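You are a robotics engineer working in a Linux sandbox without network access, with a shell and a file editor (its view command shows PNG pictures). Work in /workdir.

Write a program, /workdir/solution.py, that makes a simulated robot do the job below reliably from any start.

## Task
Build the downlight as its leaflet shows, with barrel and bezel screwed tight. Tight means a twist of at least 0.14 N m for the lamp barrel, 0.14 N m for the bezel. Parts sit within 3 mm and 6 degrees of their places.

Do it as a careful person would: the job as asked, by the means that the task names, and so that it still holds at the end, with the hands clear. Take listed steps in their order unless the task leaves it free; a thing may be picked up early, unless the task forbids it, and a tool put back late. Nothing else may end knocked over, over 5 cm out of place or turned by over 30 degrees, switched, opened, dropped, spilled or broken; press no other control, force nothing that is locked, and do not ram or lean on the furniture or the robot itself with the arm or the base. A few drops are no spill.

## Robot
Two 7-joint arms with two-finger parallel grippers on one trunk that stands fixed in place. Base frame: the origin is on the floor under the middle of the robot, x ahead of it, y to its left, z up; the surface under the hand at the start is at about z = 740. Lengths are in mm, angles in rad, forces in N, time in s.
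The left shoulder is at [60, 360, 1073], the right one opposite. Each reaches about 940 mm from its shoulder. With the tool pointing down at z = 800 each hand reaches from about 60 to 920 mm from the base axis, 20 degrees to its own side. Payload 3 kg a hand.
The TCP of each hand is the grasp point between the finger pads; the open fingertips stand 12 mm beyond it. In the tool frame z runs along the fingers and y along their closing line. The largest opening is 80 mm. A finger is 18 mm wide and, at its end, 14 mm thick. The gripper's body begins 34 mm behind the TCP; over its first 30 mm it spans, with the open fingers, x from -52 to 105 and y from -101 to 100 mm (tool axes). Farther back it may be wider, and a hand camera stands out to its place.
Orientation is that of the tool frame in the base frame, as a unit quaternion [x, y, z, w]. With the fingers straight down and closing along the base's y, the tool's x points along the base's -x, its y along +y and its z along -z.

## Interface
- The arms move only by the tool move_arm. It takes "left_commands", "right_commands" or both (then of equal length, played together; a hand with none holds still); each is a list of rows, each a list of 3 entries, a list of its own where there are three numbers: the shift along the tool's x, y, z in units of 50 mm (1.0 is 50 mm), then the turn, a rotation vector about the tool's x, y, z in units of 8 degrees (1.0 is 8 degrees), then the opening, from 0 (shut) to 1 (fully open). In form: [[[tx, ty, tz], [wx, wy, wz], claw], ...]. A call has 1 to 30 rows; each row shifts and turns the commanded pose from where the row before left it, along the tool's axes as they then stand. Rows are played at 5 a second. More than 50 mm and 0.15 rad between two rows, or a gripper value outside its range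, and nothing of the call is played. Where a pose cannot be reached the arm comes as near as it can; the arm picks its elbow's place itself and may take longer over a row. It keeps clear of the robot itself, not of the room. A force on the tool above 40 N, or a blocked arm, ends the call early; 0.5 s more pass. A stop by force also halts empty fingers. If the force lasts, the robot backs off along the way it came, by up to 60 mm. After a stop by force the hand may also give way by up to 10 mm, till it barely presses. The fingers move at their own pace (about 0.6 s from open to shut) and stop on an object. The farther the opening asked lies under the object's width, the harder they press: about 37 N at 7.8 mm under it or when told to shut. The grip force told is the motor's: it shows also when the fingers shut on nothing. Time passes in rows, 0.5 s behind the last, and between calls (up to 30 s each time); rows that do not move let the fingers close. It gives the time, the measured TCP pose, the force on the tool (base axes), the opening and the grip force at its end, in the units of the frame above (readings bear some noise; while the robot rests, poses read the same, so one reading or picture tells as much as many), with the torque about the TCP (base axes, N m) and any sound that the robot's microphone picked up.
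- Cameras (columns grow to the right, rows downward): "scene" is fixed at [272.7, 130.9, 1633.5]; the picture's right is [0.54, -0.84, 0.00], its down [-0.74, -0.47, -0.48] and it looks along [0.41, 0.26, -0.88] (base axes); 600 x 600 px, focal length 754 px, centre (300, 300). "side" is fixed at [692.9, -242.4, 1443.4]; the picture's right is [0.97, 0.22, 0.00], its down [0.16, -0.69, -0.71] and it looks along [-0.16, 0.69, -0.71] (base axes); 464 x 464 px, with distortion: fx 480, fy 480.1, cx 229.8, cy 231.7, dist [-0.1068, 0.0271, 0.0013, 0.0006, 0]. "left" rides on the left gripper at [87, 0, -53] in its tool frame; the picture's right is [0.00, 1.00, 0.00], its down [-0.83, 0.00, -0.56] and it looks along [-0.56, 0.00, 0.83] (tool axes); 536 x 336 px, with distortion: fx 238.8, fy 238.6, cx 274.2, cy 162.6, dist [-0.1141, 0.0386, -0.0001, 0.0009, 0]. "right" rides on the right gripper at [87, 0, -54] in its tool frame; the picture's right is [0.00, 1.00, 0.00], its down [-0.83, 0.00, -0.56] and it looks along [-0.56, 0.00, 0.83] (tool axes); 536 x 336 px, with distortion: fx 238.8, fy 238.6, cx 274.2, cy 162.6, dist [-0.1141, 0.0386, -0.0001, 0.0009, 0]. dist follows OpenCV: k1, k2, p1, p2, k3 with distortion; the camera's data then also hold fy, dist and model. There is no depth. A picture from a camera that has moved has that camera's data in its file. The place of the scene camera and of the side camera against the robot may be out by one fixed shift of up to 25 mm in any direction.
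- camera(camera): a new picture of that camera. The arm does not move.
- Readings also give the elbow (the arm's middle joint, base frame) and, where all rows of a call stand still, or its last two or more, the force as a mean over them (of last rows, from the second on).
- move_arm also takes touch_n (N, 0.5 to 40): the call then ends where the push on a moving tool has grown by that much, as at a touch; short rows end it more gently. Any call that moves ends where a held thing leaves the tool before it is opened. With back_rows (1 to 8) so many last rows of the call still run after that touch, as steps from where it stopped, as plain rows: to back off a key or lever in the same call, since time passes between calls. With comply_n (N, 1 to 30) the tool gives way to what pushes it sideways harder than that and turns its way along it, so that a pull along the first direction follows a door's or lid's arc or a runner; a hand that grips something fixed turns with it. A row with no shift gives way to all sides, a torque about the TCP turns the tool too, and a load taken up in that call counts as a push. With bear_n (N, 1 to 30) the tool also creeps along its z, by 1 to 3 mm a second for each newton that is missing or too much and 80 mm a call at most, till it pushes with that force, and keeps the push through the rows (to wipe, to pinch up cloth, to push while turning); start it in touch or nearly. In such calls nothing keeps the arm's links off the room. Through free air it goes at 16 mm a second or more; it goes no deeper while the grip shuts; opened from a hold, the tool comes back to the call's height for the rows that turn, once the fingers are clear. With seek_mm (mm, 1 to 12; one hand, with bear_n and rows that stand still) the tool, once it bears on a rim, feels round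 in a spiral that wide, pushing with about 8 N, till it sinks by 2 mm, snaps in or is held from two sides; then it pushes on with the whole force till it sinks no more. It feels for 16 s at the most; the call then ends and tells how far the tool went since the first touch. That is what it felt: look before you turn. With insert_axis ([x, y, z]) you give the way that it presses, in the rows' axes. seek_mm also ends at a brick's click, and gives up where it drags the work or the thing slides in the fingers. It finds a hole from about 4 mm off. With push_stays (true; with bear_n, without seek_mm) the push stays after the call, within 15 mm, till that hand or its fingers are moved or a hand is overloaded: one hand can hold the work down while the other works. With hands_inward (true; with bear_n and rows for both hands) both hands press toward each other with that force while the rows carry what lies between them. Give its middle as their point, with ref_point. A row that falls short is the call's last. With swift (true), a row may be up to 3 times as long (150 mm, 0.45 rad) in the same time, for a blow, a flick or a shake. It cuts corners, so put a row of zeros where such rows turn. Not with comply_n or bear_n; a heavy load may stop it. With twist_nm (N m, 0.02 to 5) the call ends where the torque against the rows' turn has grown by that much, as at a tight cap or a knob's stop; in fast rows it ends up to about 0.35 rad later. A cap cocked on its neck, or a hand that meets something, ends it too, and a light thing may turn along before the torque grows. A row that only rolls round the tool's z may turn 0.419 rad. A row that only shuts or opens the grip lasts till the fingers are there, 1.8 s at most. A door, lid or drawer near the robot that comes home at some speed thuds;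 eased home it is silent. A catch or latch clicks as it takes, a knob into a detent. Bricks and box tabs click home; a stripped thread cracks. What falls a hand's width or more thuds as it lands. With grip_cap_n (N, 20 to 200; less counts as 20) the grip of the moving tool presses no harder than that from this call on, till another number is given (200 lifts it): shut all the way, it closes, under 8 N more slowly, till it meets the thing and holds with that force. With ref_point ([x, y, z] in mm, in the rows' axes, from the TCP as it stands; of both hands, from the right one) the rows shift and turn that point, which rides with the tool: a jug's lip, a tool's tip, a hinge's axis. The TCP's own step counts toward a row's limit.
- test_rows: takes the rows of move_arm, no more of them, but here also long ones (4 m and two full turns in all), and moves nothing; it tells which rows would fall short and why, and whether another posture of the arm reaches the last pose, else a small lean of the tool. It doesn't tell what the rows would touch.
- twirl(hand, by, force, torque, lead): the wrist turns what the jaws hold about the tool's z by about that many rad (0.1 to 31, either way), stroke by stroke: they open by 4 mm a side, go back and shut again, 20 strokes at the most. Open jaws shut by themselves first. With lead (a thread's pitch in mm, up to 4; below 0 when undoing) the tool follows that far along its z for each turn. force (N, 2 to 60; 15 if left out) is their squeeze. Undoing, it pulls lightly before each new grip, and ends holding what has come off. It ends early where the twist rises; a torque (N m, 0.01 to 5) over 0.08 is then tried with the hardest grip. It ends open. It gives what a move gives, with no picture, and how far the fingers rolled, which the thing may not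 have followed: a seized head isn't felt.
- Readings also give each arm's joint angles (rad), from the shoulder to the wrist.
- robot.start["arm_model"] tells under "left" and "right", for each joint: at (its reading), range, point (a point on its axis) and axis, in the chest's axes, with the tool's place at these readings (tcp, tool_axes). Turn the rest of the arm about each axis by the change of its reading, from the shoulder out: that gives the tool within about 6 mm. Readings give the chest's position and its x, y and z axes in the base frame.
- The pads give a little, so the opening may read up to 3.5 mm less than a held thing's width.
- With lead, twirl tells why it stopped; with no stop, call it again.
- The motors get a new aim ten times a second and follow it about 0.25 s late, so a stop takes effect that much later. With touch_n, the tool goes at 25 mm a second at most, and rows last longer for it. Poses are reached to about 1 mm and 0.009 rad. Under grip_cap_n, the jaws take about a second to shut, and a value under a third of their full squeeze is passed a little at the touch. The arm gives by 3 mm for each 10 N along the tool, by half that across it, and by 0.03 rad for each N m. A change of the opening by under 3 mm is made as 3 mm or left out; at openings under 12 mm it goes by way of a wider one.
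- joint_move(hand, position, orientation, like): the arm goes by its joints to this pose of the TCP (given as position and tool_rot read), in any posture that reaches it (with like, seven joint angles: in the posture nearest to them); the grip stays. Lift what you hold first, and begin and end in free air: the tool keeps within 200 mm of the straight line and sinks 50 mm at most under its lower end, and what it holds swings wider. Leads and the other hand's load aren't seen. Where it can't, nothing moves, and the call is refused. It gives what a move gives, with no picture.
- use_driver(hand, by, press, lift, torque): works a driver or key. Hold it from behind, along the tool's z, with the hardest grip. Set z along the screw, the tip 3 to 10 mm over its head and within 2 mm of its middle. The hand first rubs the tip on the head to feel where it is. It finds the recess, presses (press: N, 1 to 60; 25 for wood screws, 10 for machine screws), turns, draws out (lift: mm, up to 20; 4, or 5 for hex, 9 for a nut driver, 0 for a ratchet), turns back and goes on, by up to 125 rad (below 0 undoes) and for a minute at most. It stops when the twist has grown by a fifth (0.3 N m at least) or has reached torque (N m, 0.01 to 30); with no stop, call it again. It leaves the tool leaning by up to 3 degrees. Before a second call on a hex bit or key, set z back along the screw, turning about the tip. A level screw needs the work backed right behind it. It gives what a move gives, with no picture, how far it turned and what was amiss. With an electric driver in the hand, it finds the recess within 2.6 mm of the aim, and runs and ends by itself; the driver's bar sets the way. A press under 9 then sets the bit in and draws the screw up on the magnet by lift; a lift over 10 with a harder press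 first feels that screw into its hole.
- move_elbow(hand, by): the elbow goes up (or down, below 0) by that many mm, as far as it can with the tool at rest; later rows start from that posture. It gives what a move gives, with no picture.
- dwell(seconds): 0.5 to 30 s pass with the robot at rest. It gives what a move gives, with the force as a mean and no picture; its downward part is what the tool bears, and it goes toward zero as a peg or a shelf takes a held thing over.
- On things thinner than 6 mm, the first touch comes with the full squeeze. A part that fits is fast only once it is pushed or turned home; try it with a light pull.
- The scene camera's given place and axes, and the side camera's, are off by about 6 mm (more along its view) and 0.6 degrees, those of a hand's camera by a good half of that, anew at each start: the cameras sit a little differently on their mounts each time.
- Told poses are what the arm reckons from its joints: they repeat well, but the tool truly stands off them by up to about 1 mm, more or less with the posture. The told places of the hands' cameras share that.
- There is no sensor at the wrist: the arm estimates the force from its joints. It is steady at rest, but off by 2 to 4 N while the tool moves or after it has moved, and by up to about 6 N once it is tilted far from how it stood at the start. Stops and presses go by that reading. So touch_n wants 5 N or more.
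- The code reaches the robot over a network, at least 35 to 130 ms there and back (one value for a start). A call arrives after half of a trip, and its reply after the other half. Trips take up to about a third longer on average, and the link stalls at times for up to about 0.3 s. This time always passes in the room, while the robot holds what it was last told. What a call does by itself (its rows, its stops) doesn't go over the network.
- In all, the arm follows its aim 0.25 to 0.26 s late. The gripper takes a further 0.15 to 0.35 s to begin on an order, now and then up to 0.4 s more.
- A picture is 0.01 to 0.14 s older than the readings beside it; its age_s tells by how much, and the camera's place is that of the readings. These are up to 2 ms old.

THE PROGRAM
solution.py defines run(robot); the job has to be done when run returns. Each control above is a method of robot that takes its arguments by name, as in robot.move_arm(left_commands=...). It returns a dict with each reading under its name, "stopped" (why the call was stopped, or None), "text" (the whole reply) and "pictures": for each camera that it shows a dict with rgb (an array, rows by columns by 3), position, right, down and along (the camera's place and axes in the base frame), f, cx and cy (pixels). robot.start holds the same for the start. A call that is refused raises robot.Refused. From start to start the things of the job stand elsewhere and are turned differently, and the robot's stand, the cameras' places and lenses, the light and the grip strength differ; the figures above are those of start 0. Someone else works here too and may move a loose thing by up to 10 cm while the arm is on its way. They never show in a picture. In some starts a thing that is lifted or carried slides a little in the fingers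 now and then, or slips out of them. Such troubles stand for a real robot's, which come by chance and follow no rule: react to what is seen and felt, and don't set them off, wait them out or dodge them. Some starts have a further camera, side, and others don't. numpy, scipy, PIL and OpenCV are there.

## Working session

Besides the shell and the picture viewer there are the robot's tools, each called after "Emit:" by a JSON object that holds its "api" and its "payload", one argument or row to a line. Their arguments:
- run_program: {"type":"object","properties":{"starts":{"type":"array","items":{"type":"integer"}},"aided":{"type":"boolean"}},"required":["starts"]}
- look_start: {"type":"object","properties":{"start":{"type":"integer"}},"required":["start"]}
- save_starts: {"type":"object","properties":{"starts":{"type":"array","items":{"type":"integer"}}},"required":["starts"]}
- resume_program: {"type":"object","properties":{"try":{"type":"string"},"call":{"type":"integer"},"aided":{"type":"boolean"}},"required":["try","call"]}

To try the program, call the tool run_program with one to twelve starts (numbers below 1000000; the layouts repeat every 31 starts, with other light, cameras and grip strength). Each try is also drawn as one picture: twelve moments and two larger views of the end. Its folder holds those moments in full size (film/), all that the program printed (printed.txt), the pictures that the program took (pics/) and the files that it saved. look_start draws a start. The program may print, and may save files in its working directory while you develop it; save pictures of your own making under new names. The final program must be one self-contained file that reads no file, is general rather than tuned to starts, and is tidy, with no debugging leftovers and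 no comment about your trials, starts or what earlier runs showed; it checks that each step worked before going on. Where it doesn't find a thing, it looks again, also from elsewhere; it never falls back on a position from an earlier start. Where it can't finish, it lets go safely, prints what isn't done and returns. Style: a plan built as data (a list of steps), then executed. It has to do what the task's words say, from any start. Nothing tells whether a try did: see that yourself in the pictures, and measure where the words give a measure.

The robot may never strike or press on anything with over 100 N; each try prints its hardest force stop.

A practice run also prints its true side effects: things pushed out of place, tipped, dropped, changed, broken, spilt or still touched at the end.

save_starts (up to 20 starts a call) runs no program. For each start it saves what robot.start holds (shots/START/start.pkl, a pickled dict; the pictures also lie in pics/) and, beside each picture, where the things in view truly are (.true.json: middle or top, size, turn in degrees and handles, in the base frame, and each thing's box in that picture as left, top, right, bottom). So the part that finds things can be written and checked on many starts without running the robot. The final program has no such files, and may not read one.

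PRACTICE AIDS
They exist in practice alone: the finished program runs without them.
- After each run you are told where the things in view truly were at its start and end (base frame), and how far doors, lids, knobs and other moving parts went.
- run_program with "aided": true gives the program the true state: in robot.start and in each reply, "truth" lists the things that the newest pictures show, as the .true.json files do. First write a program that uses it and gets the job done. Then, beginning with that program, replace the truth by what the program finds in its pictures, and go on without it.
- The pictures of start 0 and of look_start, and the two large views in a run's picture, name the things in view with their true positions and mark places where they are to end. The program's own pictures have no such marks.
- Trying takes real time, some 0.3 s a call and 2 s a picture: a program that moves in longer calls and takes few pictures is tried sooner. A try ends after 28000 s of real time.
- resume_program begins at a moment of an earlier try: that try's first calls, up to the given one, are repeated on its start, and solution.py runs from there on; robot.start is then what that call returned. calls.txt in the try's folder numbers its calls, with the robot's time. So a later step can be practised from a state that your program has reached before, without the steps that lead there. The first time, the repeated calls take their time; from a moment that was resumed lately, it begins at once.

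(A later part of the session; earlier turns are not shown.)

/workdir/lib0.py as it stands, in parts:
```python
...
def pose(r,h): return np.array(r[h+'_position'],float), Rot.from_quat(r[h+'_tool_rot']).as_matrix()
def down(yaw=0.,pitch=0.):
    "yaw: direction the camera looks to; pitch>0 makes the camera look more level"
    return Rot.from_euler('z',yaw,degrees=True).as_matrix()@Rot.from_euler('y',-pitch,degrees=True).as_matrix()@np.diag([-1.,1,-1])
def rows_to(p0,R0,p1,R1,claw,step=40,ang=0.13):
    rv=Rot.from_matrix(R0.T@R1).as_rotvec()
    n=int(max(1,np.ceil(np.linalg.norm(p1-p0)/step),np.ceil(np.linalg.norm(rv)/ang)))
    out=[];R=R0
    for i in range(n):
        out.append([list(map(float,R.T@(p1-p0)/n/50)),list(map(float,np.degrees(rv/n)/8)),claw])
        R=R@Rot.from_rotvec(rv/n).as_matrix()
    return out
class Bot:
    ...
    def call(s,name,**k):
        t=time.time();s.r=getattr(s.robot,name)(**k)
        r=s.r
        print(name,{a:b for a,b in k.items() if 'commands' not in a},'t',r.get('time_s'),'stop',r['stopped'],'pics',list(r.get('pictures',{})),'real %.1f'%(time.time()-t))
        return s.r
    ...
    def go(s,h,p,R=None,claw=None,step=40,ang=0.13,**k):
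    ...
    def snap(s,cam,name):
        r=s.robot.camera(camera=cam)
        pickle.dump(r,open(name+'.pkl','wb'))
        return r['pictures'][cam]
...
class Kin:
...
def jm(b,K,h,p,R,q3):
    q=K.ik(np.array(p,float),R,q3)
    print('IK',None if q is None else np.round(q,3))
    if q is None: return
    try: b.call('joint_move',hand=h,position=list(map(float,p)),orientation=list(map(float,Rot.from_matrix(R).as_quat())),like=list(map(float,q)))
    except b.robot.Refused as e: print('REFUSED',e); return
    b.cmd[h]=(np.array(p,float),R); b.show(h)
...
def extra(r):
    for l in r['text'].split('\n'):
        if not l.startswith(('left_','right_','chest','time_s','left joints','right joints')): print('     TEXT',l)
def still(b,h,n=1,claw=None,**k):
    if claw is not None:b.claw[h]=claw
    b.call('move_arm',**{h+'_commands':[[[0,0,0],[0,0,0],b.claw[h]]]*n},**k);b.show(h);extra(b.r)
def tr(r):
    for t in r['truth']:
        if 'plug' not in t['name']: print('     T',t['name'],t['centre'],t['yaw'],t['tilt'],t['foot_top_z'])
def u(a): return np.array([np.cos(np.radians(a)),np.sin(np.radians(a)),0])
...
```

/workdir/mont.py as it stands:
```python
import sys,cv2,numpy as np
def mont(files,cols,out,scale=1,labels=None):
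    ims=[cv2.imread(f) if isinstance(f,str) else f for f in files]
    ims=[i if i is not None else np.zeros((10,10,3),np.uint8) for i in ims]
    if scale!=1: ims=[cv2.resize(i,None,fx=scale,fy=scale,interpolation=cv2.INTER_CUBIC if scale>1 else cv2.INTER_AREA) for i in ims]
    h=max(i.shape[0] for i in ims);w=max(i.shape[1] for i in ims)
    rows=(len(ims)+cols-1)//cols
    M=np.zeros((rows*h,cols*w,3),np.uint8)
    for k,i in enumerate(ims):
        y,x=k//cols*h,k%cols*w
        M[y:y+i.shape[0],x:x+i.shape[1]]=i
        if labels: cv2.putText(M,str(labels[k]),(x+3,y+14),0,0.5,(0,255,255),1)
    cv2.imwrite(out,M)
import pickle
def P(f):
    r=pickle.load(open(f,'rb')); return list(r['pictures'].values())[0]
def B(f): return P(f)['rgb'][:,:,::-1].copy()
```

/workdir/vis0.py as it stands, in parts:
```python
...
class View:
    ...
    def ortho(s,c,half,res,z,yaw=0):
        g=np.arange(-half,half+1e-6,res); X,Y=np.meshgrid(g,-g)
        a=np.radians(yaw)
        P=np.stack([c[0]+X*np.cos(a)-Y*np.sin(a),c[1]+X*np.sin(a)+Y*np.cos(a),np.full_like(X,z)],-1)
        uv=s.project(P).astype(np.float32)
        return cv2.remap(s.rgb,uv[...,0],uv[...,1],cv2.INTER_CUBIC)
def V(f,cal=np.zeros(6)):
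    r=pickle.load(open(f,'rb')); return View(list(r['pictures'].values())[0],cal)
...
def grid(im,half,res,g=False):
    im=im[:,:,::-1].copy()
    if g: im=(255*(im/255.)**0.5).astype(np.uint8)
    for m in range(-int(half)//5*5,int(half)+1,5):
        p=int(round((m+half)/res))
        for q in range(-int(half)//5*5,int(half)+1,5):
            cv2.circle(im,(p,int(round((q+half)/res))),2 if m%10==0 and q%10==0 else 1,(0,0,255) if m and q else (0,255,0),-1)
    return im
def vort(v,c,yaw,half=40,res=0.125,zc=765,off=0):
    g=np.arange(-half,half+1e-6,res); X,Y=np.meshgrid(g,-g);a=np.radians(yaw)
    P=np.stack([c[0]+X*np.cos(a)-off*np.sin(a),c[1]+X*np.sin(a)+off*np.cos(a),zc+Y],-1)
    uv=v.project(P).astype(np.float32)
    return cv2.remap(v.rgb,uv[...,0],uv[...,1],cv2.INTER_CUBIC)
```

Emit:
{"api": "run_program", "payload": {
  "starts": [2],
  "aided": true
}}

```text
start 2: the program ran to its end; ended at 65 s after 53 calls; force stops 0; side effects: none; picture: runs/006_start2/film.png
truly, at the start (base frame, mm): heat sink middle [634.0, 307.0, 763.0], turned -150.0 degrees; led module middle [641.0, 227.0, 744.0], turned 75.0 degrees; spring clip middle [778.0, 339.0, 754.0], turned -57.0 degrees; spring clip middle [737.0, 404.0, 754.0], turned 123.0 degrees; reflector middle [607.0, 58.0, 750.0], turned 119.0 degrees; frosted lens middle [735.0, 175.0, 746.0], turned -84.0 degrees; lamp barrel middle [492.0, 272.0, 757.0], turned 101.0 degrees; bezel middle [708.0, 77.0, 750.0], turned 153.0 degrees; red plug middle [540.0, -22.0, 746.0], turned 90.0 degrees; green plug middle [592.0, -22.0, 746.0], turned 90.0 degrees; blue plug middle [488.0, -22.0, 746.0], turned 90.0 degrees; yellow plug middle [644.0, -22.0, 746.0], turned 90.0 degrees
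truly, at the end (base frame, mm): heat sink middle [634.0, 306.0, 763.0], turned -150.0 degrees; led module middle [641.0, 227.0, 744.0], turned 75.0 degrees; spring clip middle [682.0, 312.0, 749.0], turned 64.0 degrees; spring clip middle [596.0, 284.0, 755.0], turned -151.0 degrees; reflector middle [607.0, 58.0, 750.0], turned 119.0 degrees; frosted lens middle [735.0, 175.0, 746.0], turned -84.0 degrees; lamp barrel middle [492.0, 272.0, 757.0], turned 101.0 degrees; bezel middle [708.0, 77.0, 750.0], turned 153.0 degrees; clip holder middle [759.0, 372.0, 748.0], turned -57.0 degrees; green plug middle [592.0, -22.0, 746.0], turned 90.0 degrees; red plug middle [540.0, -22.0, 746.0], turned 90.0 degrees; yellow plug middle [644.0, -22.0, 746.0], turned 90.0 degrees; blue plug middle [488.0, -22.0, 746.0], turned 90.0 degrees; downlight leaflet middle [960.0, 279.0, 873.0], turned -89.0 degrees
by as much as was asked; the commanded pose now lies on the row's line, as far along as the tool got pics [] real 1.1
     err [ 0.8 -0.3 17.5]
    [[588.2, 277.4, 781.9], [-0.26, 0.966, 0.0, 0.003], [0.3, 0.5, 0.9], [-0.11, 0.07, -0.04], 14.4, 25.1, [0.445, 0.515, -0.255, 2.244, 0.312, 0.408, 0.461], [272.1, 282.0, 1309.0]]
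     TEXT stopped in row 6 (left hand): the force on the tool changed by as much as was asked; the commanded pose now lies on the row's line, as far along as the tool got
     T heat sink [633.0, 306.0, 763.0] -150.0 0 [740.0, 786.0]
     T led module [641.0, 227.0, 744.0] 75.0 0 [740.0, 748.0]
     T spring clip [682.0, 312.0, 749.0] 64.0 180 [740.0, 758.0]
     T spring clip [595.0, 282.0, 773.0] -149.0 0 [764.0, 782.0]
     T reflector [607.0, 58.0, 750.0] 119.0 0 [740.0, 760.0]
     T frosted lens [735.0, 175.0, 746.0] -84.0 0 [740.0, 752.0]
     T lamp barrel [492.0, 272.0, 757.0] 101.0 0 [740.0, 774.0]
     T bezel [708.0, 77.0, 750.0] 153.0 0 [740.0, 761.0]
     T clip holder [759.0, 372.0, 748.0] -57.0 0 [740.0, 756.0]
     T downlight leaflet [960.0, 279.0, 873.0] -89.0 0 [740.0, 1005.0]
move_arm {'bear_n': 15} t 61.8 stop None pics [] real 1.9
    [[587.2, 277.2, 774.2], [-0.26, 0.966, 0.0, 0.005], [-1.9, -0.6, 7.1], [0.11, -0.12, 0.06], 14.4, 24.7, [0.44, 0.532, -0.244, 2.246, 0.321, 0.384, 0.456], [276.2, 279.9, 1304.0]]
move_arm {} t 63.8 stop None pics [] real 1.0
    [[587.0, 277.5, 774.2], [-0.26, 0.966, 0.001, 0.005], [0.8, 1.0, -0.6], [-0.01, 0.02, 0.02], 36.3, 0.0, [0.442, 0.532, -0.246, 2.248, 0.319, 0.384, 0.457], [276.0, 280.1, 1305.0]]
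move_arm {} t 64.9 stop None pics [] real 0.4
     err [ 0.4  0.8 -2.7]
    [[587.8, 278.5, 826.7], [-0.26, 0.966, -0.001, -0.002], [0.0, 0.6, -0.7], [-0.1, 0.0, -0.1], 36.3, 0.0, [0.476, 0.403, -0.302, 2.267, 0.255, 0.503, 0.497], [245.9, 292.0, 1333.0]]
     T heat sink [634.0, 306.0, 763.0] -150.0 0 [740.0, 786.0]
     T led module [641.0, 227.0, 744.0] 75.0 0 [740.0, 748.0]
     T spring clip [682.0, 312.0, 749.0] 64.0 180 [740.0, 758.0]
     T spring clip [596.0, 284.0, 755.0] -151.0 53 [733.0, 776.0]
     T reflector [607.0, 58.0, 750.0] 119.0 0 [740.0, 760.0]
     T frosted lens [735.0, 175.0, 746.0] -84.0 0 [740.0, 752.0]
     T lamp barrel [492.0, 272.0, 757.0] 101.0 0 [740.0, 774.0]
     T bezel [708.0, 77.0, 750.0] 153.0 0 [740.0, 761.0]
     T clip holder [759.0, 372.0, 748.0] -57.0 0 [740.0, 756.0]
     T downlight leaflet [960.0, 279.0, 873.0] -89.0 0 [740.0, 1005.0]
```

```bash
cd /workdir; cat > lg.sh <<'E'
grep -v '^left_\|^right_\|^chest\|^IK\|TEXT stopped\|leaflet\|plug' $1/printed.txt | sed -E "s/\{'hand.*'like.*\} t/ t/; s/pics \[\] //; s/real [0-9.]+//; s/, \[[^]]*\], \[[^]]*\]\]$//" | cut -c1-${2:-200}
E
sh lg.sh runs/006_start2 | grep -v "T [lrfb]" | head -70; python3 -c "
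from mont import *
d='runs/006_start2/'
mont([B(d+f'{n}.pkl')[130:336,170:380] for n in 'pre0 at0 shut0 up0 hovb0 in0 pre1 at1 shut1 up1 hovb1 in1'.split()],6,'pics/m1.png',scale=1.55)
mont([B(d+f'{n}.pkl')[::-1,::-1] for n in 'side0 side1'.split()],2,'pics/m2.png',scale=1.8)"
```

```text
move_arm {} t 2.4 stop None 
    want [ 450 -330 1100] err [-0.2 -0.7  0.2] [ 0.23 -0.11  0.  ]
    [[449.8, -330.7, 1100.2], [0.0, 1.0, 0.002, 0.001], [-1.4, 0.8, -0.7], [-0.01, -0.12, 0.02], 79.9, 0.0
joint_move  t 6.0 stop None 
    [[784.2, 330.9, 829.8], [0.479, 0.878, 0.001, -0.001], [0.3, -0.7, 0.2], [0.02, -0.02, -0.2], 79.9, 0.0
move_arm {} t 7.3 stop None 
     err [-0.3  0.2 -0.4]
    [[783.5, 331.0, 799.0], [0.475, 0.88, -0.002, 0.003], [0.3, 0.1, -0.8], [0.07, 0.03, -0.07], 35.9, 0.0
move_arm {} t 8.4 stop None 
     err [-0.5 -0.4 -0.2]
    [[783.3, 330.4, 769.2], [0.479, 0.878, 0.0, -0.002], [1.3, 1.1, -0.8], [-0.04, 0.08, 0.03], 35.9, 0.1
move_arm {} t 9.6 stop None 
     err [0.6 0.5 0.7]
    [[784.4, 331.3, 764.1], [0.475, 0.88, 0.0, -0.002], [-0.2, -0.2, -0.1], [0.02, 0.02, 0.05], 35.9, 0.1
move_arm {} t 11.2 stop None 
    [[784.2, 331.2, 764.2], [0.475, 0.88, 0.002, 0.002], [-0.8, 0.5, 0.0], [0.02, 0.03, -0.06], 14.4, 25.1
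move_arm {} t 13.3 stop None 
     err [-0.8 -0.3 -1. ]
    [[783.0, 330.5, 783.4], [0.479, 0.878, 0.0, -0.002], [1.2, 0.6, -0.6], [0.01, 0.12, -0.16], 14.4, 24.7
move_arm {} t 14.5 stop None 
     err [ 0.2 -0.4  0.4]
    [[784.0, 330.4, 839.8], [0.479, 0.878, 0.0, -0.002], [0.9, -1.4, -1.5], [0.14, 0.2, -0.11], 14.4, 24.5
joint_move  t 17.2 stop None 
    [[600.1, 150.2, 900.4], [0.0, 1.0, 0.0, 0.0], [1.3, 1.4, -0.3], [-0.07, 0.05, -0.1], 14.4, 24.9
move_arm {} t 20.8 stop None 
    want [600 -20 880] err [ 0.  -0.2 -0.1] [ 0.05 -0.18  0.  ]
    [[600.0, -20.2, 879.9], [0.641, -0.64, -0.298, -0.3], [-0.1, 1.2, 0.8], [0.07, -0.03, 0.05], 79.9, 0.0
joint_move  t 23.9 stop None 
    [[599.7, 150.2, 899.8], [0.704, 0.71, 0.001, 0.0], [0.3, -0.4, 0.1], [0.01, 0.1, -0.02], 14.4, 24.8
move_arm {} t 28.2 stop None 
    want [ 450 -330 1100] err [ 0.2  0.  -0.4] [0. 0. 0.]
    [[450.2, -330.0, 1099.6], [0.0, 1.0, 0.0, 0.0], [-1.2, 1.1, -1.4], [0.09, -0.27, 0.15], 79.9, 0.1
joint_move  t 31.3 stop None 
    [[683.0, 333.6, 819.3], [-0.257, 0.966, 0.001, 0.0], [-0.8, -0.2, -0.4], [0.1, 0.0, -0.19], 14.4, 25.4
move_arm {} t 32.4 stop None 
     err [ 0.2 -0.3  0.3]
    [[683.7, 332.9, 789.7], [-0.26, 0.966, 0.001, 0.0], [0.5, 0.2, -0.4], [0.04, 0.11, 0.05], 14.4, 25.1
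move_arm {} t 33.2 stop None 
     err [ 0.6 -0.4 -0.2]
    [[684.1, 332.8, 786.2], [-0.26, 0.966, 0.001, 0.0], [0.3, -1.4, 0.4], [0.22, 0.09, -0.02], 14.4, 25.2
move_arm {'touch_n': 6} t 35.0 stop stopped in row 5 (left hand): the force on the tool changed by as much as was asked; the commanded pose now lies on the row's line, as far along as the tool got 
     err [ 0.9 -0.4 18.8]
    [[684.4, 332.8, 783.2], [-0.26, 0.966, 0.001, -0.001], [-0.2, 0.1, 1.1], [0.01, 0.03, -0.05], 14.4, 25.3
     T heat sink [634.0, 307.0, 763.0] -150.0 0 [740.0, 786.0]
     T spring clip [675.0, 328.0, 773.0] 30.0 0 [764.0, 782.0]
     T spring clip [737.0, 404.0, 754.0] 123.0 0 [745.0, 763.0]
     T clip holder [758.0, 372.0, 748.0] -57.0 0 [740.0, 756.0]
move_arm {'bear_n': 15} t 37.9 stop None 
    [[685.4, 333.2, 772.2], [-0.26, 0.966, -0.003, 0.002], [2.7, 1.7, 6.9], [-0.18, 0.19, -0.02], 14.4, 25.1
move_arm {} t 39.7 stop None 
    [[685.2, 333.7, 772.2], [-0.26, 0.966, -0.001, 0.001], [1.1, 0.8, 0.1], [0.0, 0.04, -0.05], 36.3, 0.0
move_arm {} t 40.8 stop None 
     err [-0.9 -0.1 -5. ]
    [[682.6, 333.1, 824.4], [-0.26, 0.966, 0.0, -0.001], [0.8, 0.9, -1.7], [-0.06, 0.03, -0.01], 36.3, 0.1
     T heat sink [633.0, 306.0, 763.0] -150.0 0 [740.0, 786.0]
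     T spring clip [682.0, 312.0, 749.0] 64.0 180 [740.0, 758.0]
     T spring clip [737.0, 404.0, 754.0] 123.0 0 [745.0, 763.0]
     T clip holder [758.0, 372.0, 748.0] -57.0 0 [740.0, 756.0]
joint_move  t 43.9 stop None 
    [[733.1, 410.7, 829.4], [0.478, 0.878, 0.0, 0.0], [0.9, -0.2, 0.1], [0.05, 0.03, 0.02], 36.3, 0.0
move_arm {} t 44.9 stop None 
     err [0.5 0.2 0.1]
    [[733.7, 410.7, 799.5], [0.477, 0.879, 0.0, 0.0], [0.3, 0.8, 0.0], [-0.04, 0.02, -0.06], 36.3, 0.0
move_arm {} t 46.0 stop None 
     err [-0.2 -1.  -0.7]
    [[733.0, 409.5, 768.7], [0.477, 0.879, 0.0, -0.001], [1.0, -0.4, -0.3], [0.0, 0.04, -0.15], 36.3, 0.1
move_arm {} t 47.2 stop None 
     err [-0.2  0.   0. ]
    [[733.0, 410.5, 763.4], [0.477, 0.879, 0.0, -0.001], [0.0, 0.7, -0.1], [-0.03, -0.03, -0.02], 36.3, 0.0
move_arm {} t 48.8 stop None 
```

View /workdir/pics/m1.png

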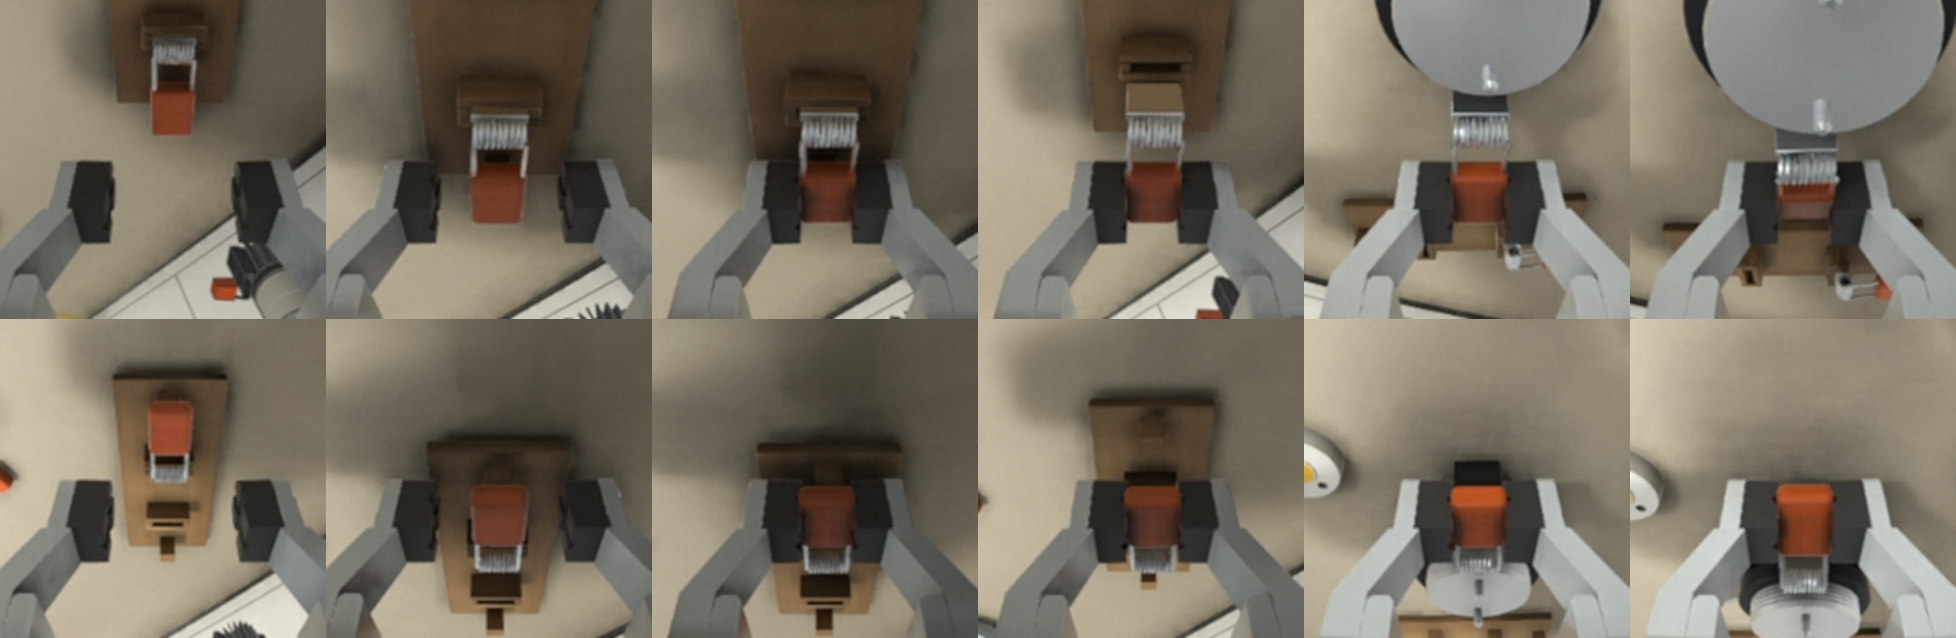

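View /workdir/pics/m2.png

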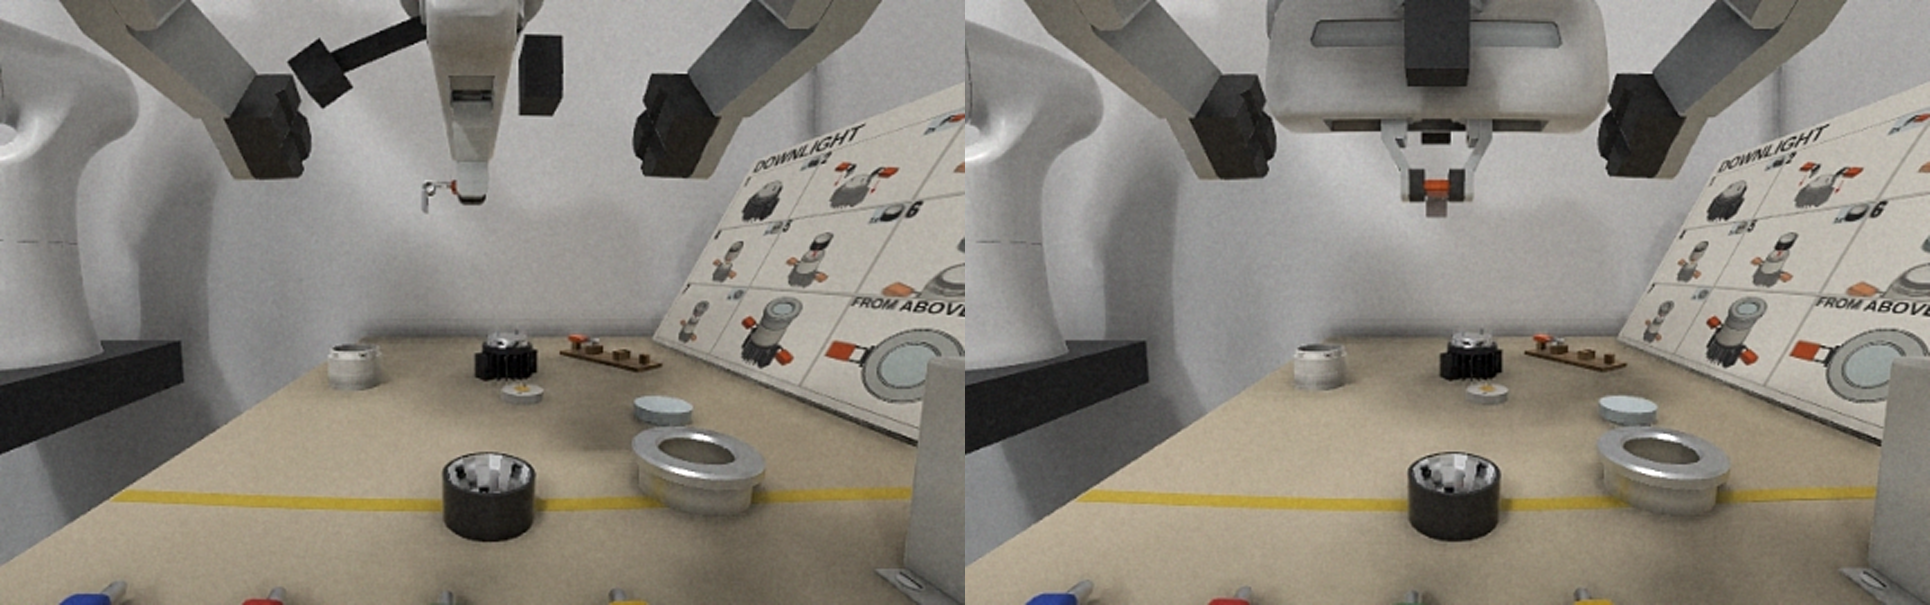

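```bash
cd /workdir; cat > t2.py <<'E'
from vis0 import *
from mont import mont
cal=np.load('cal2.npy')
d='runs/006_start2/'
v=V(d+'side0.pkl')
a=grid(vort(v,(585,150.2),0,half=30,res=0.08,zc=895,off=-7),30,0.08)
v=V(d+'side1.pkl')
b=grid(vort(v,(600,150.2+27),0,half=30,res=0.08,zc=895),30,0.08)
v=V(d+'up0.pkl',cal)
tcp=np.array([783.0, 330.5, 783.4]);u=np.array([np.cos(np.radians(-57)),np.sin(np.radians(-57)),0])
c=grid(v.ortho(tcp-15*u,30,0.08,tcp[2]-1.5,-57),30,0.08)
e=grid(vort(v,tcp-28*u,33,half=30,res=0.08,zc=tcp[2]-10),30,0.08)
v=V(d+'pre0.pkl',cal)
c0=np.array([779.4,337.5,739.4])+8*u
f=grid(v.ortho(c0-15*u,30,0.08,762.4,-57),30,0.08)
v=V(d+'up0.pkl',cal)
g=grid(v.ortho(c0-15*u,30,0.08,753.4,-57),30,0.08)
mont([a,b,c,e,f,g],3,'pics/m1.png',scale=0.85)
E
python3 t2.py
```

```text
(no output)
```

View /workdir/pics/m1.png

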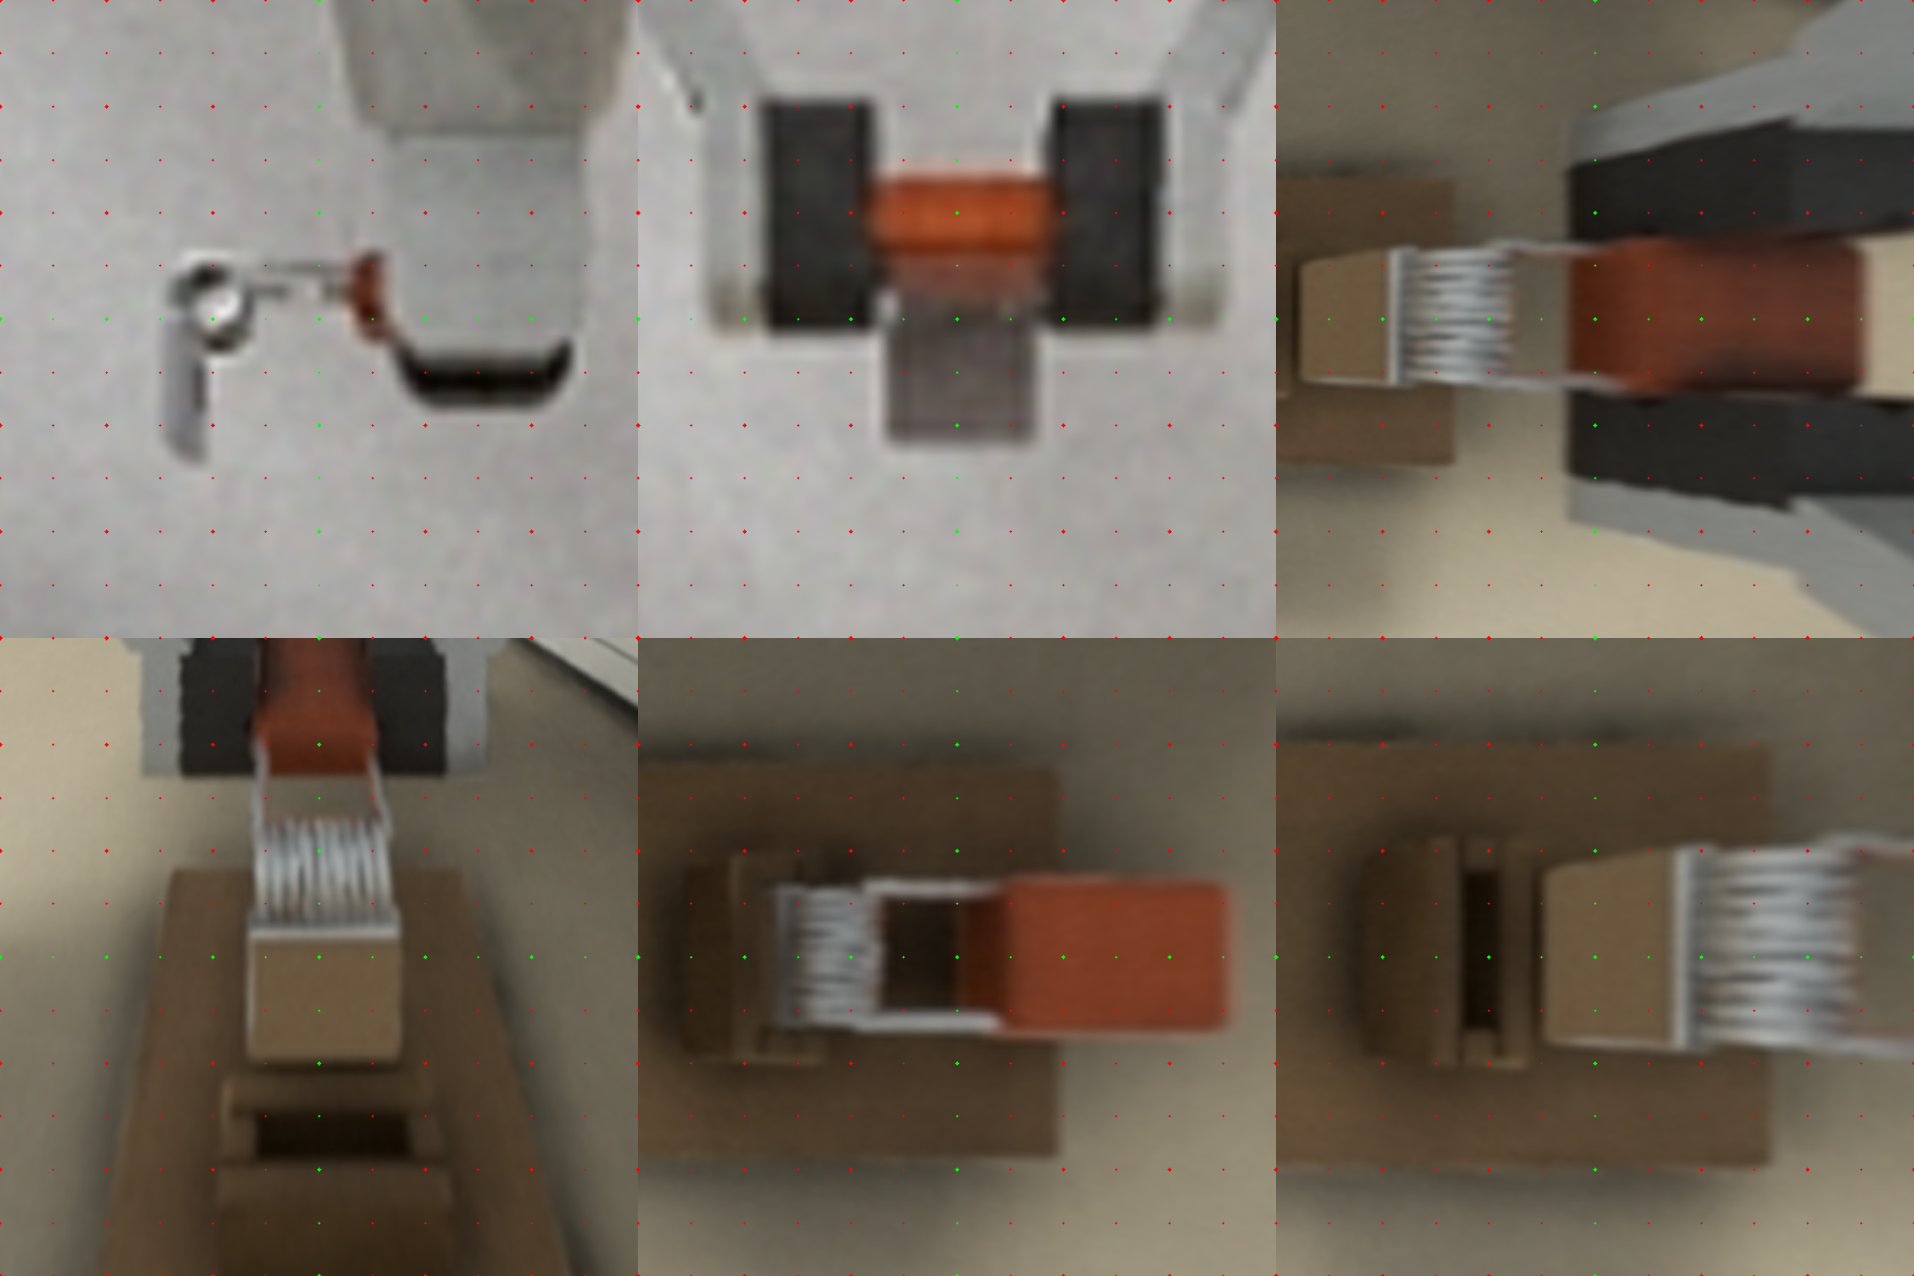

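```bash
cd /workdir; cat > solution.py <<'E'
import sys; sys.path.insert(0,'/workdir')
from lib0 import *
def run(robot):
    b=Bot(robot);K=Kin(robot.start,'left');L='left';b.v=False
    b.go('right',[450,-330,1100],down())
    for p,yaw in (([600,350,860],30),([500,200,860],-90)):
        p=np.array(p,float)
        jm(b,K,L,p,down(yaw),-0.3)
        for dz,step,d in [(-30,40,0),(-2,5,0),(-2,5,0),(-2,5,0),(-2,5,0),(-2,5,[.3,0,0]),(-2,5,0),(-2,5,[0,.3,0]),(-2,5,0),(-2,5,[0,-.3,0]),(-2,5,[-.3,0,0]),(-1,5,0),(-1,5,0),(-1,5,0),(-1,5,0),(-3,5,0),(-3,5,0),(-8,2,0),(-8,1,0),(-8,3,0),(30,40,0),(-4,5,0),(-4,5,0)]:
            p=p+[0,0,dz]+d
            print('##',dz,step,d,end=' ');b.go(L,p,step=step)
        still(b,L,5)
E
```

```text
(no output)
```

Emit:
{"api": "run_program", "payload": {
  "starts": [2]
}}

```text
start 2: the program ran to its end; ended at 55 s after 51 calls; force stops 1, the hardest at 40 N; side effects: none; picture: runs/007_start2/film.png
truly, at the start (base frame, mm): heat sink middle [634.0, 307.0, 763.0], turned -150.0 degrees; led module middle [641.0, 227.0, 744.0], turned 75.0 degrees; spring clip middle [778.0, 339.0, 754.0], turned -57.0 degrees; spring clip middle [737.0, 404.0, 754.0], turned 123.0 degrees; reflector middle [607.0, 58.0, 750.0], turned 119.0 degrees; frosted lens middle [735.0, 175.0, 746.0], turned -84.0 degrees; lamp barrel middle [492.0, 272.0, 757.0], turned 101.0 degrees; bezel middle [708.0, 77.0, 750.0], turned 153.0 degrees; red plug middle [540.0, -22.0, 746.0], turned 90.0 degrees; green plug middle [592.0, -22.0, 746.0], turned 90.0 degrees; blue plug middle [488.0, -22.0, 746.0], turned 90.0 degrees; yellow plug middle [644.0, -22.0, 746.0], turned 90.0 degrees
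truly, at the end (base frame, mm): heat sink middle [635.0, 302.0, 763.0], turned -147.0 degrees; led module middle [641.0, 227.0, 744.0], turned 75.0 degrees; spring clip middle [778.0, 339.0, 754.0], turned -57.0 degrees; spring clip middle [737.0, 404.0, 754.0], turned 123.0 degrees; reflector middle [607.0, 58.0, 750.0], turned 119.0 degrees; frosted lens middle [735.0, 175.0, 746.0], turned -84.0 degrees; lamp barrel middle [492.0, 272.0, 757.0], turned 101.0 degrees; bezel middle [708.0, 77.0, 750.0], turned 153.0 degrees; blue plug middle [488.0, -22.0, 746.0], turned 90.0 degrees; red plug middle [540.0, -22.0, 746.0], turned 90.0 degrees; green plug middle [592.0, -22.0, 746.0], turned 90.0 degrees; yellow plug middle [644.0, -22.0, 746.0], turned 90.0 degrees; clip holder middle [757.0, 372.0, 748.0], turned -57.0 degrees
ove_arm {} t 36.8 stop None pics [] real 0.3
    want [500.3 200.  820. ] err [-0.4  0.1  0. ] [ 0.08 -0.24  0.16]
## -2 5 0 move_arm {} t 37.6 stop None pics [] real 0.3
    want [500.3 200.  818. ] err [-0.5  0.2 -0.1] [ 0.08 -0.24  0.16]
## -2 5 [0, 0.3, 0] move_arm {} t 38.4 stop None pics [] real 0.4
    want [500.3 200.3 816. ] err [-0.4 -0.2 -0.1] [ 0.08 -0.24  0.16]
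## -2 5 0 move_arm {} t 39.2 stop None pics [] real 0.3
    want [500.3 200.3 814. ] err [-0.1 -0.2  0. ] [ 0.08 -0.24  0.16]
## -2 5 [0, -0.3, 0] move_arm {} t 40.1 stop None pics [] real 0.3
    want [500.3 200.  812. ] err [-0.1  0.2  0.2] [ 0.08 -0.24  0.16]
## -2 5 [-0.3, 0, 0] move_arm {} t 40.9 stop None pics [] real 0.5
    want [500. 200. 810.] err [ 0.2 -0.1  0. ] [ 0.08 -0.24  0.16]
## -1 5 0 move_arm {} t 41.7 stop None pics [] real 0.3
    want [500. 200. 809.] err [0.3 0.2 0. ] [ 0.08 -0.24  0.16]
## -1 5 0 move_arm {} t 42.6 stop None pics [] real 0.3
    want [500. 200. 808.] err [0.1 0.2 0. ] [ 0.08 -0.24  0.16]
## -1 5 0 move_arm {} t 43.4 stop None pics [] real 0.3
    want [500. 200. 807.] err [0.3 0.2 0. ] [ 0.08 -0.24  0.16]
## -1 5 0 move_arm {} t 44.2 stop None pics [] real 0.3
    want [500. 200. 806.] err [0.4 0.3 0. ] [ 0.08 -0.24  0.16]
## -3 5 0 move_arm {} t 45.1 stop None pics [] real 0.3
    want [500. 200. 803.] err [0.4 0.3 0.2] [ 0.08 -0.24  0.16]
## -3 5 0 move_arm {} t 45.9 stop None pics [] real 0.4
    want [500. 200. 800.] err [ 0.4  0.  -0.2] [ 0.08 -0.24  0.16]
## -8 2 0 move_arm {} t 47.3 stop None pics [] real 0.7
    want [500. 200. 792.] err [0.2 0.  0.1] [ 0.08 -0.24  0.16]
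## -8 1 0 move_arm {} t 49.6 stop None pics [] real 0.8
    want [500. 200. 784.] err [-0.1 -0.3  0.1] [ 0.08 -0.24  0.16]
## -8 3 0 move_arm {} t 50.8 stop None pics [] real 0.5
    want [500. 200. 776.] err [ 0.   0.1 -0.1] [ 0.08 -0.24  0.16]
## 30 40 0 move_arm {} t 51.6 stop None pics [] real 0.3
    want [500. 200. 806.] err [-0.5 -0.1 -0.4] [ 0.   -0.16  0.08]
## -4 5 0 move_arm {} t 52.5 stop None pics [] real 0.5
    want [500. 200. 802.] err [-0.1 -0.3 -0.4] [0.   0.   0.08]
## -4 5 0 move_arm {} t 53.3 stop None pics [] real 0.3
    want [500. 200. 798.] err [-0.2 -0.1 -0.2] [0.   0.   0.08]
move_arm {} t 54.9 stop None pics [] real 0.6
    [[499.9, 199.8, 798.0], [0.707, 0.708, 0.0, 0.0], [0.9, 1.2, 0.3], [-0.06, 0.1, -0.03], 79.9, 0.0, [0.572, 0.344, -0.188, 2.485, 0.201, 0.325, -1.365], [222.1, 274.1, 1343.0]]
     TEXT stops so far: 1, the hardest at 40 N
```

```bash
cd /workdir; d=$(ls -d runs/* | tail -1); grep -A1 '##\|joint_m' $d/printed.txt | grep -v '^--' | sed 's/move_arm.*//; s/joint_move.*/JM/' | paste - - | cut -c1-150
```

```text
JM	    [[600.4, 349.6, 860.1], [-0.257, 0.966, 0.002, -0.001], [-0.1, -1.4, 0.0], [0.1, -0.05, -0.13], 79.9, 0.0, [0.33, 0.333, -0.3, 2.257, 0.175, 0.
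## -30 40 0 	    want [600. 350. 830.] err [ 0.3  0.2 -0.3] [ 0.14 -0.08 -0.2 ]
## -2 5 0 	    want [600. 350. 828.] err [-0.4 -0.1 -0.2] [ 0.14 -0.08 -0.2 ]
## -2 5 0 	    want [600. 350. 826.] err [-0.2  0.1  0. ] [ 0.14 -0.08 -0.2 ]
## -2 5 0 	    want [600. 350. 824.] err [-0.1 -0.1 -0.1] [ 0.14 -0.08 -0.2 ]
## -2 5 0 	    want [600. 350. 822.] err [-0.1  0.  -0.1] [ 0.14 -0.08 -0.2 ]
## -2 5 [0.3, 0, 0] 	    want [600.3 350.  820. ] err [0.5 0.  0. ] [ 0.14 -0.08 -0.2 ]
## -2 5 0 	    want [600.3 350.  818. ] err [ 0.5  0.  -0.1] [ 0.14 -0.08 -0.2 ]
## -2 5 [0, 0.3, 0] 	    want [600.3 350.3 816. ] err [-0.5 -0.6 -0.4] [ 0.14 -0.08 -0.2 ]
## -2 5 0 	    want [600.3 350.3 814. ] err [ 0.1 -0.5  0. ] [ 0.14 -0.08 -0.2 ]
## -2 5 [0, -0.3, 0] 	    want [600.3 350.  812. ] err [ 0.2 -0.2  0.2] [ 0.14 -0.08 -0.2 ]
## -2 5 [-0.3, 0, 0] 	    want [600. 350. 810.] err [ 0.4 -0.1  0.2] [ 0.14 -0.08 -0.2 ]
## -1 5 0 	    want [600. 350. 809.] err [0.6 0.  0.2] [ 0.14 -0.08 -0.2 ]
## -1 5 0 	    want [600. 350. 808.] err [ 0.2 -0.2 -0.1] [ 0.14 -0.08 -0.2 ]
## -1 5 0 	    want [600. 350. 807.] err [ 0.  -0.4 -0.2] [ 0.14 -0.08 -0.2 ]
## -1 5 0 	    want [600. 350. 806.] err [-0.1 -0.3 -0.2] [ 0.14 -0.08 -0.2 ]
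## -3 5 0 	    want [600. 350. 803.] err [-0.1  0.3 -0.1] [ 0.14 -0.08 -0.2 ]
## -3 5 0 	    want [600. 350. 800.] err [ 0.  -0.1  0.1] [ 0.14 -0.08 -0.2 ]
## -8 2 0 	    want [600. 350. 792.] err [ 0.8 -0.6  5.6] [-0.99 -0.74 -0.34]
## -8 1 0 	    want [600. 350. 784.] err [ 1.5 -0.5 11.7] [-1.81 -1.67 -0.57]
## -8 3 0 	    want [600. 350. 776.] err [ 1.5 -0.4 15.1] [0. 0. 0.]
## 30 40 0 	    want [600. 350. 806.] err [-0.8  0.6 -1.2] [ 0.3  0.2 -0. ]
## -4 5 0 	    want [600. 350. 802.] err [-0.8  0.1 -0.9] [0.22 0.06 0.  ]
## -4 5 0 	    want [600. 350. 798.] err [-0.7  0.3 -0.9] [0.22 0.06 0.11]
JM	    [[500.2, 199.7, 859.9], [0.707, 0.708, 0.002, 0.001], [0.6, 0.4, -0.5], [-0.01, 0.03, -0.1], 79.9, 0.0, [0.609, 0.168, -0.248, 2.508, 0.084, 0.
## -30 40 0 	    want [500. 200. 830.] err [ 0.2 -0.1  0. ] [ 0.08 -0.08  0.16]
## -2 5 0 	    want [500. 200. 828.] err [0.  0.1 0. ] [ 0.08 -0.24  0.16]
## -2 5 0 	    want [500. 200. 826.] err [-0.1  0.   0.2] [ 0.08 -0.24  0.16]
## -2 5 0 	    want [500. 200. 824.] err [0.2 0.  0. ] [ 0.08 -0.24  0.16]
## -2 5 0 	    want [500. 200. 822.] err [-0.1  0.2  0. ] [ 0.08 -0.24  0.16]
## -2 5 [0.3, 0, 0] 	    want [500.3 200.  820. ] err [-0.4  0.1  0. ] [ 0.08 -0.24  0.16]
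## -2 5 0 	    want [500.3 200.  818. ] err [-0.5  0.2 -0.1] [ 0.08 -0.24  0.16]
## -2 5 [0, 0.3, 0] 	    want [500.3 200.3 816. ] err [-0.4 -0.2 -0.1] [ 0.08 -0.24  0.16]
## -2 5 0 	    want [500.3 200.3 814. ] err [-0.1 -0.2  0. ] [ 0.08 -0.24  0.16]
## -2 5 [0, -0.3, 0] 	    want [500.3 200.  812. ] err [-0.1  0.2  0.2] [ 0.08 -0.24  0.16]
## -2 5 [-0.3, 0, 0] 	    want [500. 200. 810.] err [ 0.2 -0.1  0. ] [ 0.08 -0.24  0.16]
## -1 5 0 	    want [500. 200. 809.] err [0.3 0.2 0. ] [ 0.08 -0.24  0.16]
## -1 5 0 	    want [500. 200. 808.] err [0.1 0.2 0. ] [ 0.08 -0.24  0.16]
## -1 5 0 	    want [500. 200. 807.] err [0.3 0.2 0. ] [ 0.08 -0.24  0.16]
## -1 5 0 	    want [500. 200. 806.] err [0.4 0.3 0. ] [ 0.08 -0.24  0.16]
## -3 5 0 	    want [500. 200. 803.] err [0.4 0.3 0.2] [ 0.08 -0.24  0.16]
## -3 5 0 	    want [500. 200. 800.] err [ 0.4  0.  -0.2] [ 0.08 -0.24  0.16]
## -8 2 0 	    want [500. 200. 792.] err [0.2 0.  0.1] [ 0.08 -0.24  0.16]
## -8 1 0 	    want [500. 200. 784.] err [-0.1 -0.3  0.1] [ 0.08 -0.24  0.16]
## -8 3 0 	    want [500. 200. 776.] err [ 0.   0.1 -0.1] [ 0.08 -0.24  0.16]
## 30 40 0 	    want [500. 200. 806.] err [-0.5 -0.1 -0.4] [ 0.   -0.16  0.08]
## -4 5 0 	    want [500. 200. 802.] err [-0.1 -0.3 -0.4] [0.   0.   0.08]
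## -4 5 0 	    want [500. 200. 798.] err [-0.2 -0.1 -0.2] [0.   0.   0.08]
```

```bash
cd /workdir; cat >> lib0.py <<'E'
def path(b,h,pts,R=None,**k):
    p0,R0=b.cmd[h];rows=[]
    for p in pts:
        R1=R0
        if isinstance(p,tuple): p,R1=p
        rows+=rows_to(p0,R0,p,R1,b.claw[h],45,.149);p0=p;R0=R1
    b.call('move_arm',**{h+'_commands':rows},**k);b.cmd[h]=(p0,R0)
    print('     z %.1f'%p0[2],'err',np.round(pose(b.r,h)[0]-p0,1),b.r[h+'_contact_force'],b.r[h+'_ft_torque'],b.r[h+'_gripper_width']);extra(b.r)
E
cat > solution.py <<'E'
import sys; sys.path.insert(0,'/workdir')
from lib0 import *
def run(robot):
    b=Bot(robot);K=Kin(robot.start,'left');L='left';b.v=False
    b.go('right',[450,-330,1100],down())
    hs=np.array([635.43,305.43,739.4])
    for k,(c,yaw,py) in enumerate((([779.4,337.5,739.4],-57,30),([738.4,402.5,739.4],123,-150))):
        c=np.array(c)+(9.5 if k else 8)*u(yaw)
        ty=-57
        jm(b,K,L,c+Z*90,down(ty),-0.3)
        b.go(L,c+Z*60,claw=0.35)
        b.go(L,c+Z*30)
        b.go(L,c+Z*24,step=2)
        still(b,L,2,claw=0)
        b.go(L,c+Z*45,step=3); b.snap(L,f'up{k}')
        b.go(L,c+Z*100)
        t=hs+u(py)*(28.5+26.9)
        jm(b,K,L,t+Z*80,down(30),-0.3)
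        b.go(L,t+Z*50);b.go(L,t+Z*46); b.snap(L,f'hovb{k}')
        z=46
        for i in range(14):
            pts=[]
            for j in range(6):
                z-=1/6; pts.append(t+Z*z+(0.5*u(60*j) if j<5 and i<5 else 0))
            path(b,L,pts+[pts[-1]]*2)
            if b.r['left_position'][2]-pts[-1][2]>1.6: break
        tr(b.robot.camera(camera=L));b.snap(L,f'in{k}')
        if i<5: return
        still(b,L,1,claw=0.35)
        b.go(L,t+Z*90); tr(b.robot.camera(camera=L)); b.snap(L,f'out{k}')
E
```

```text
(no output)
```

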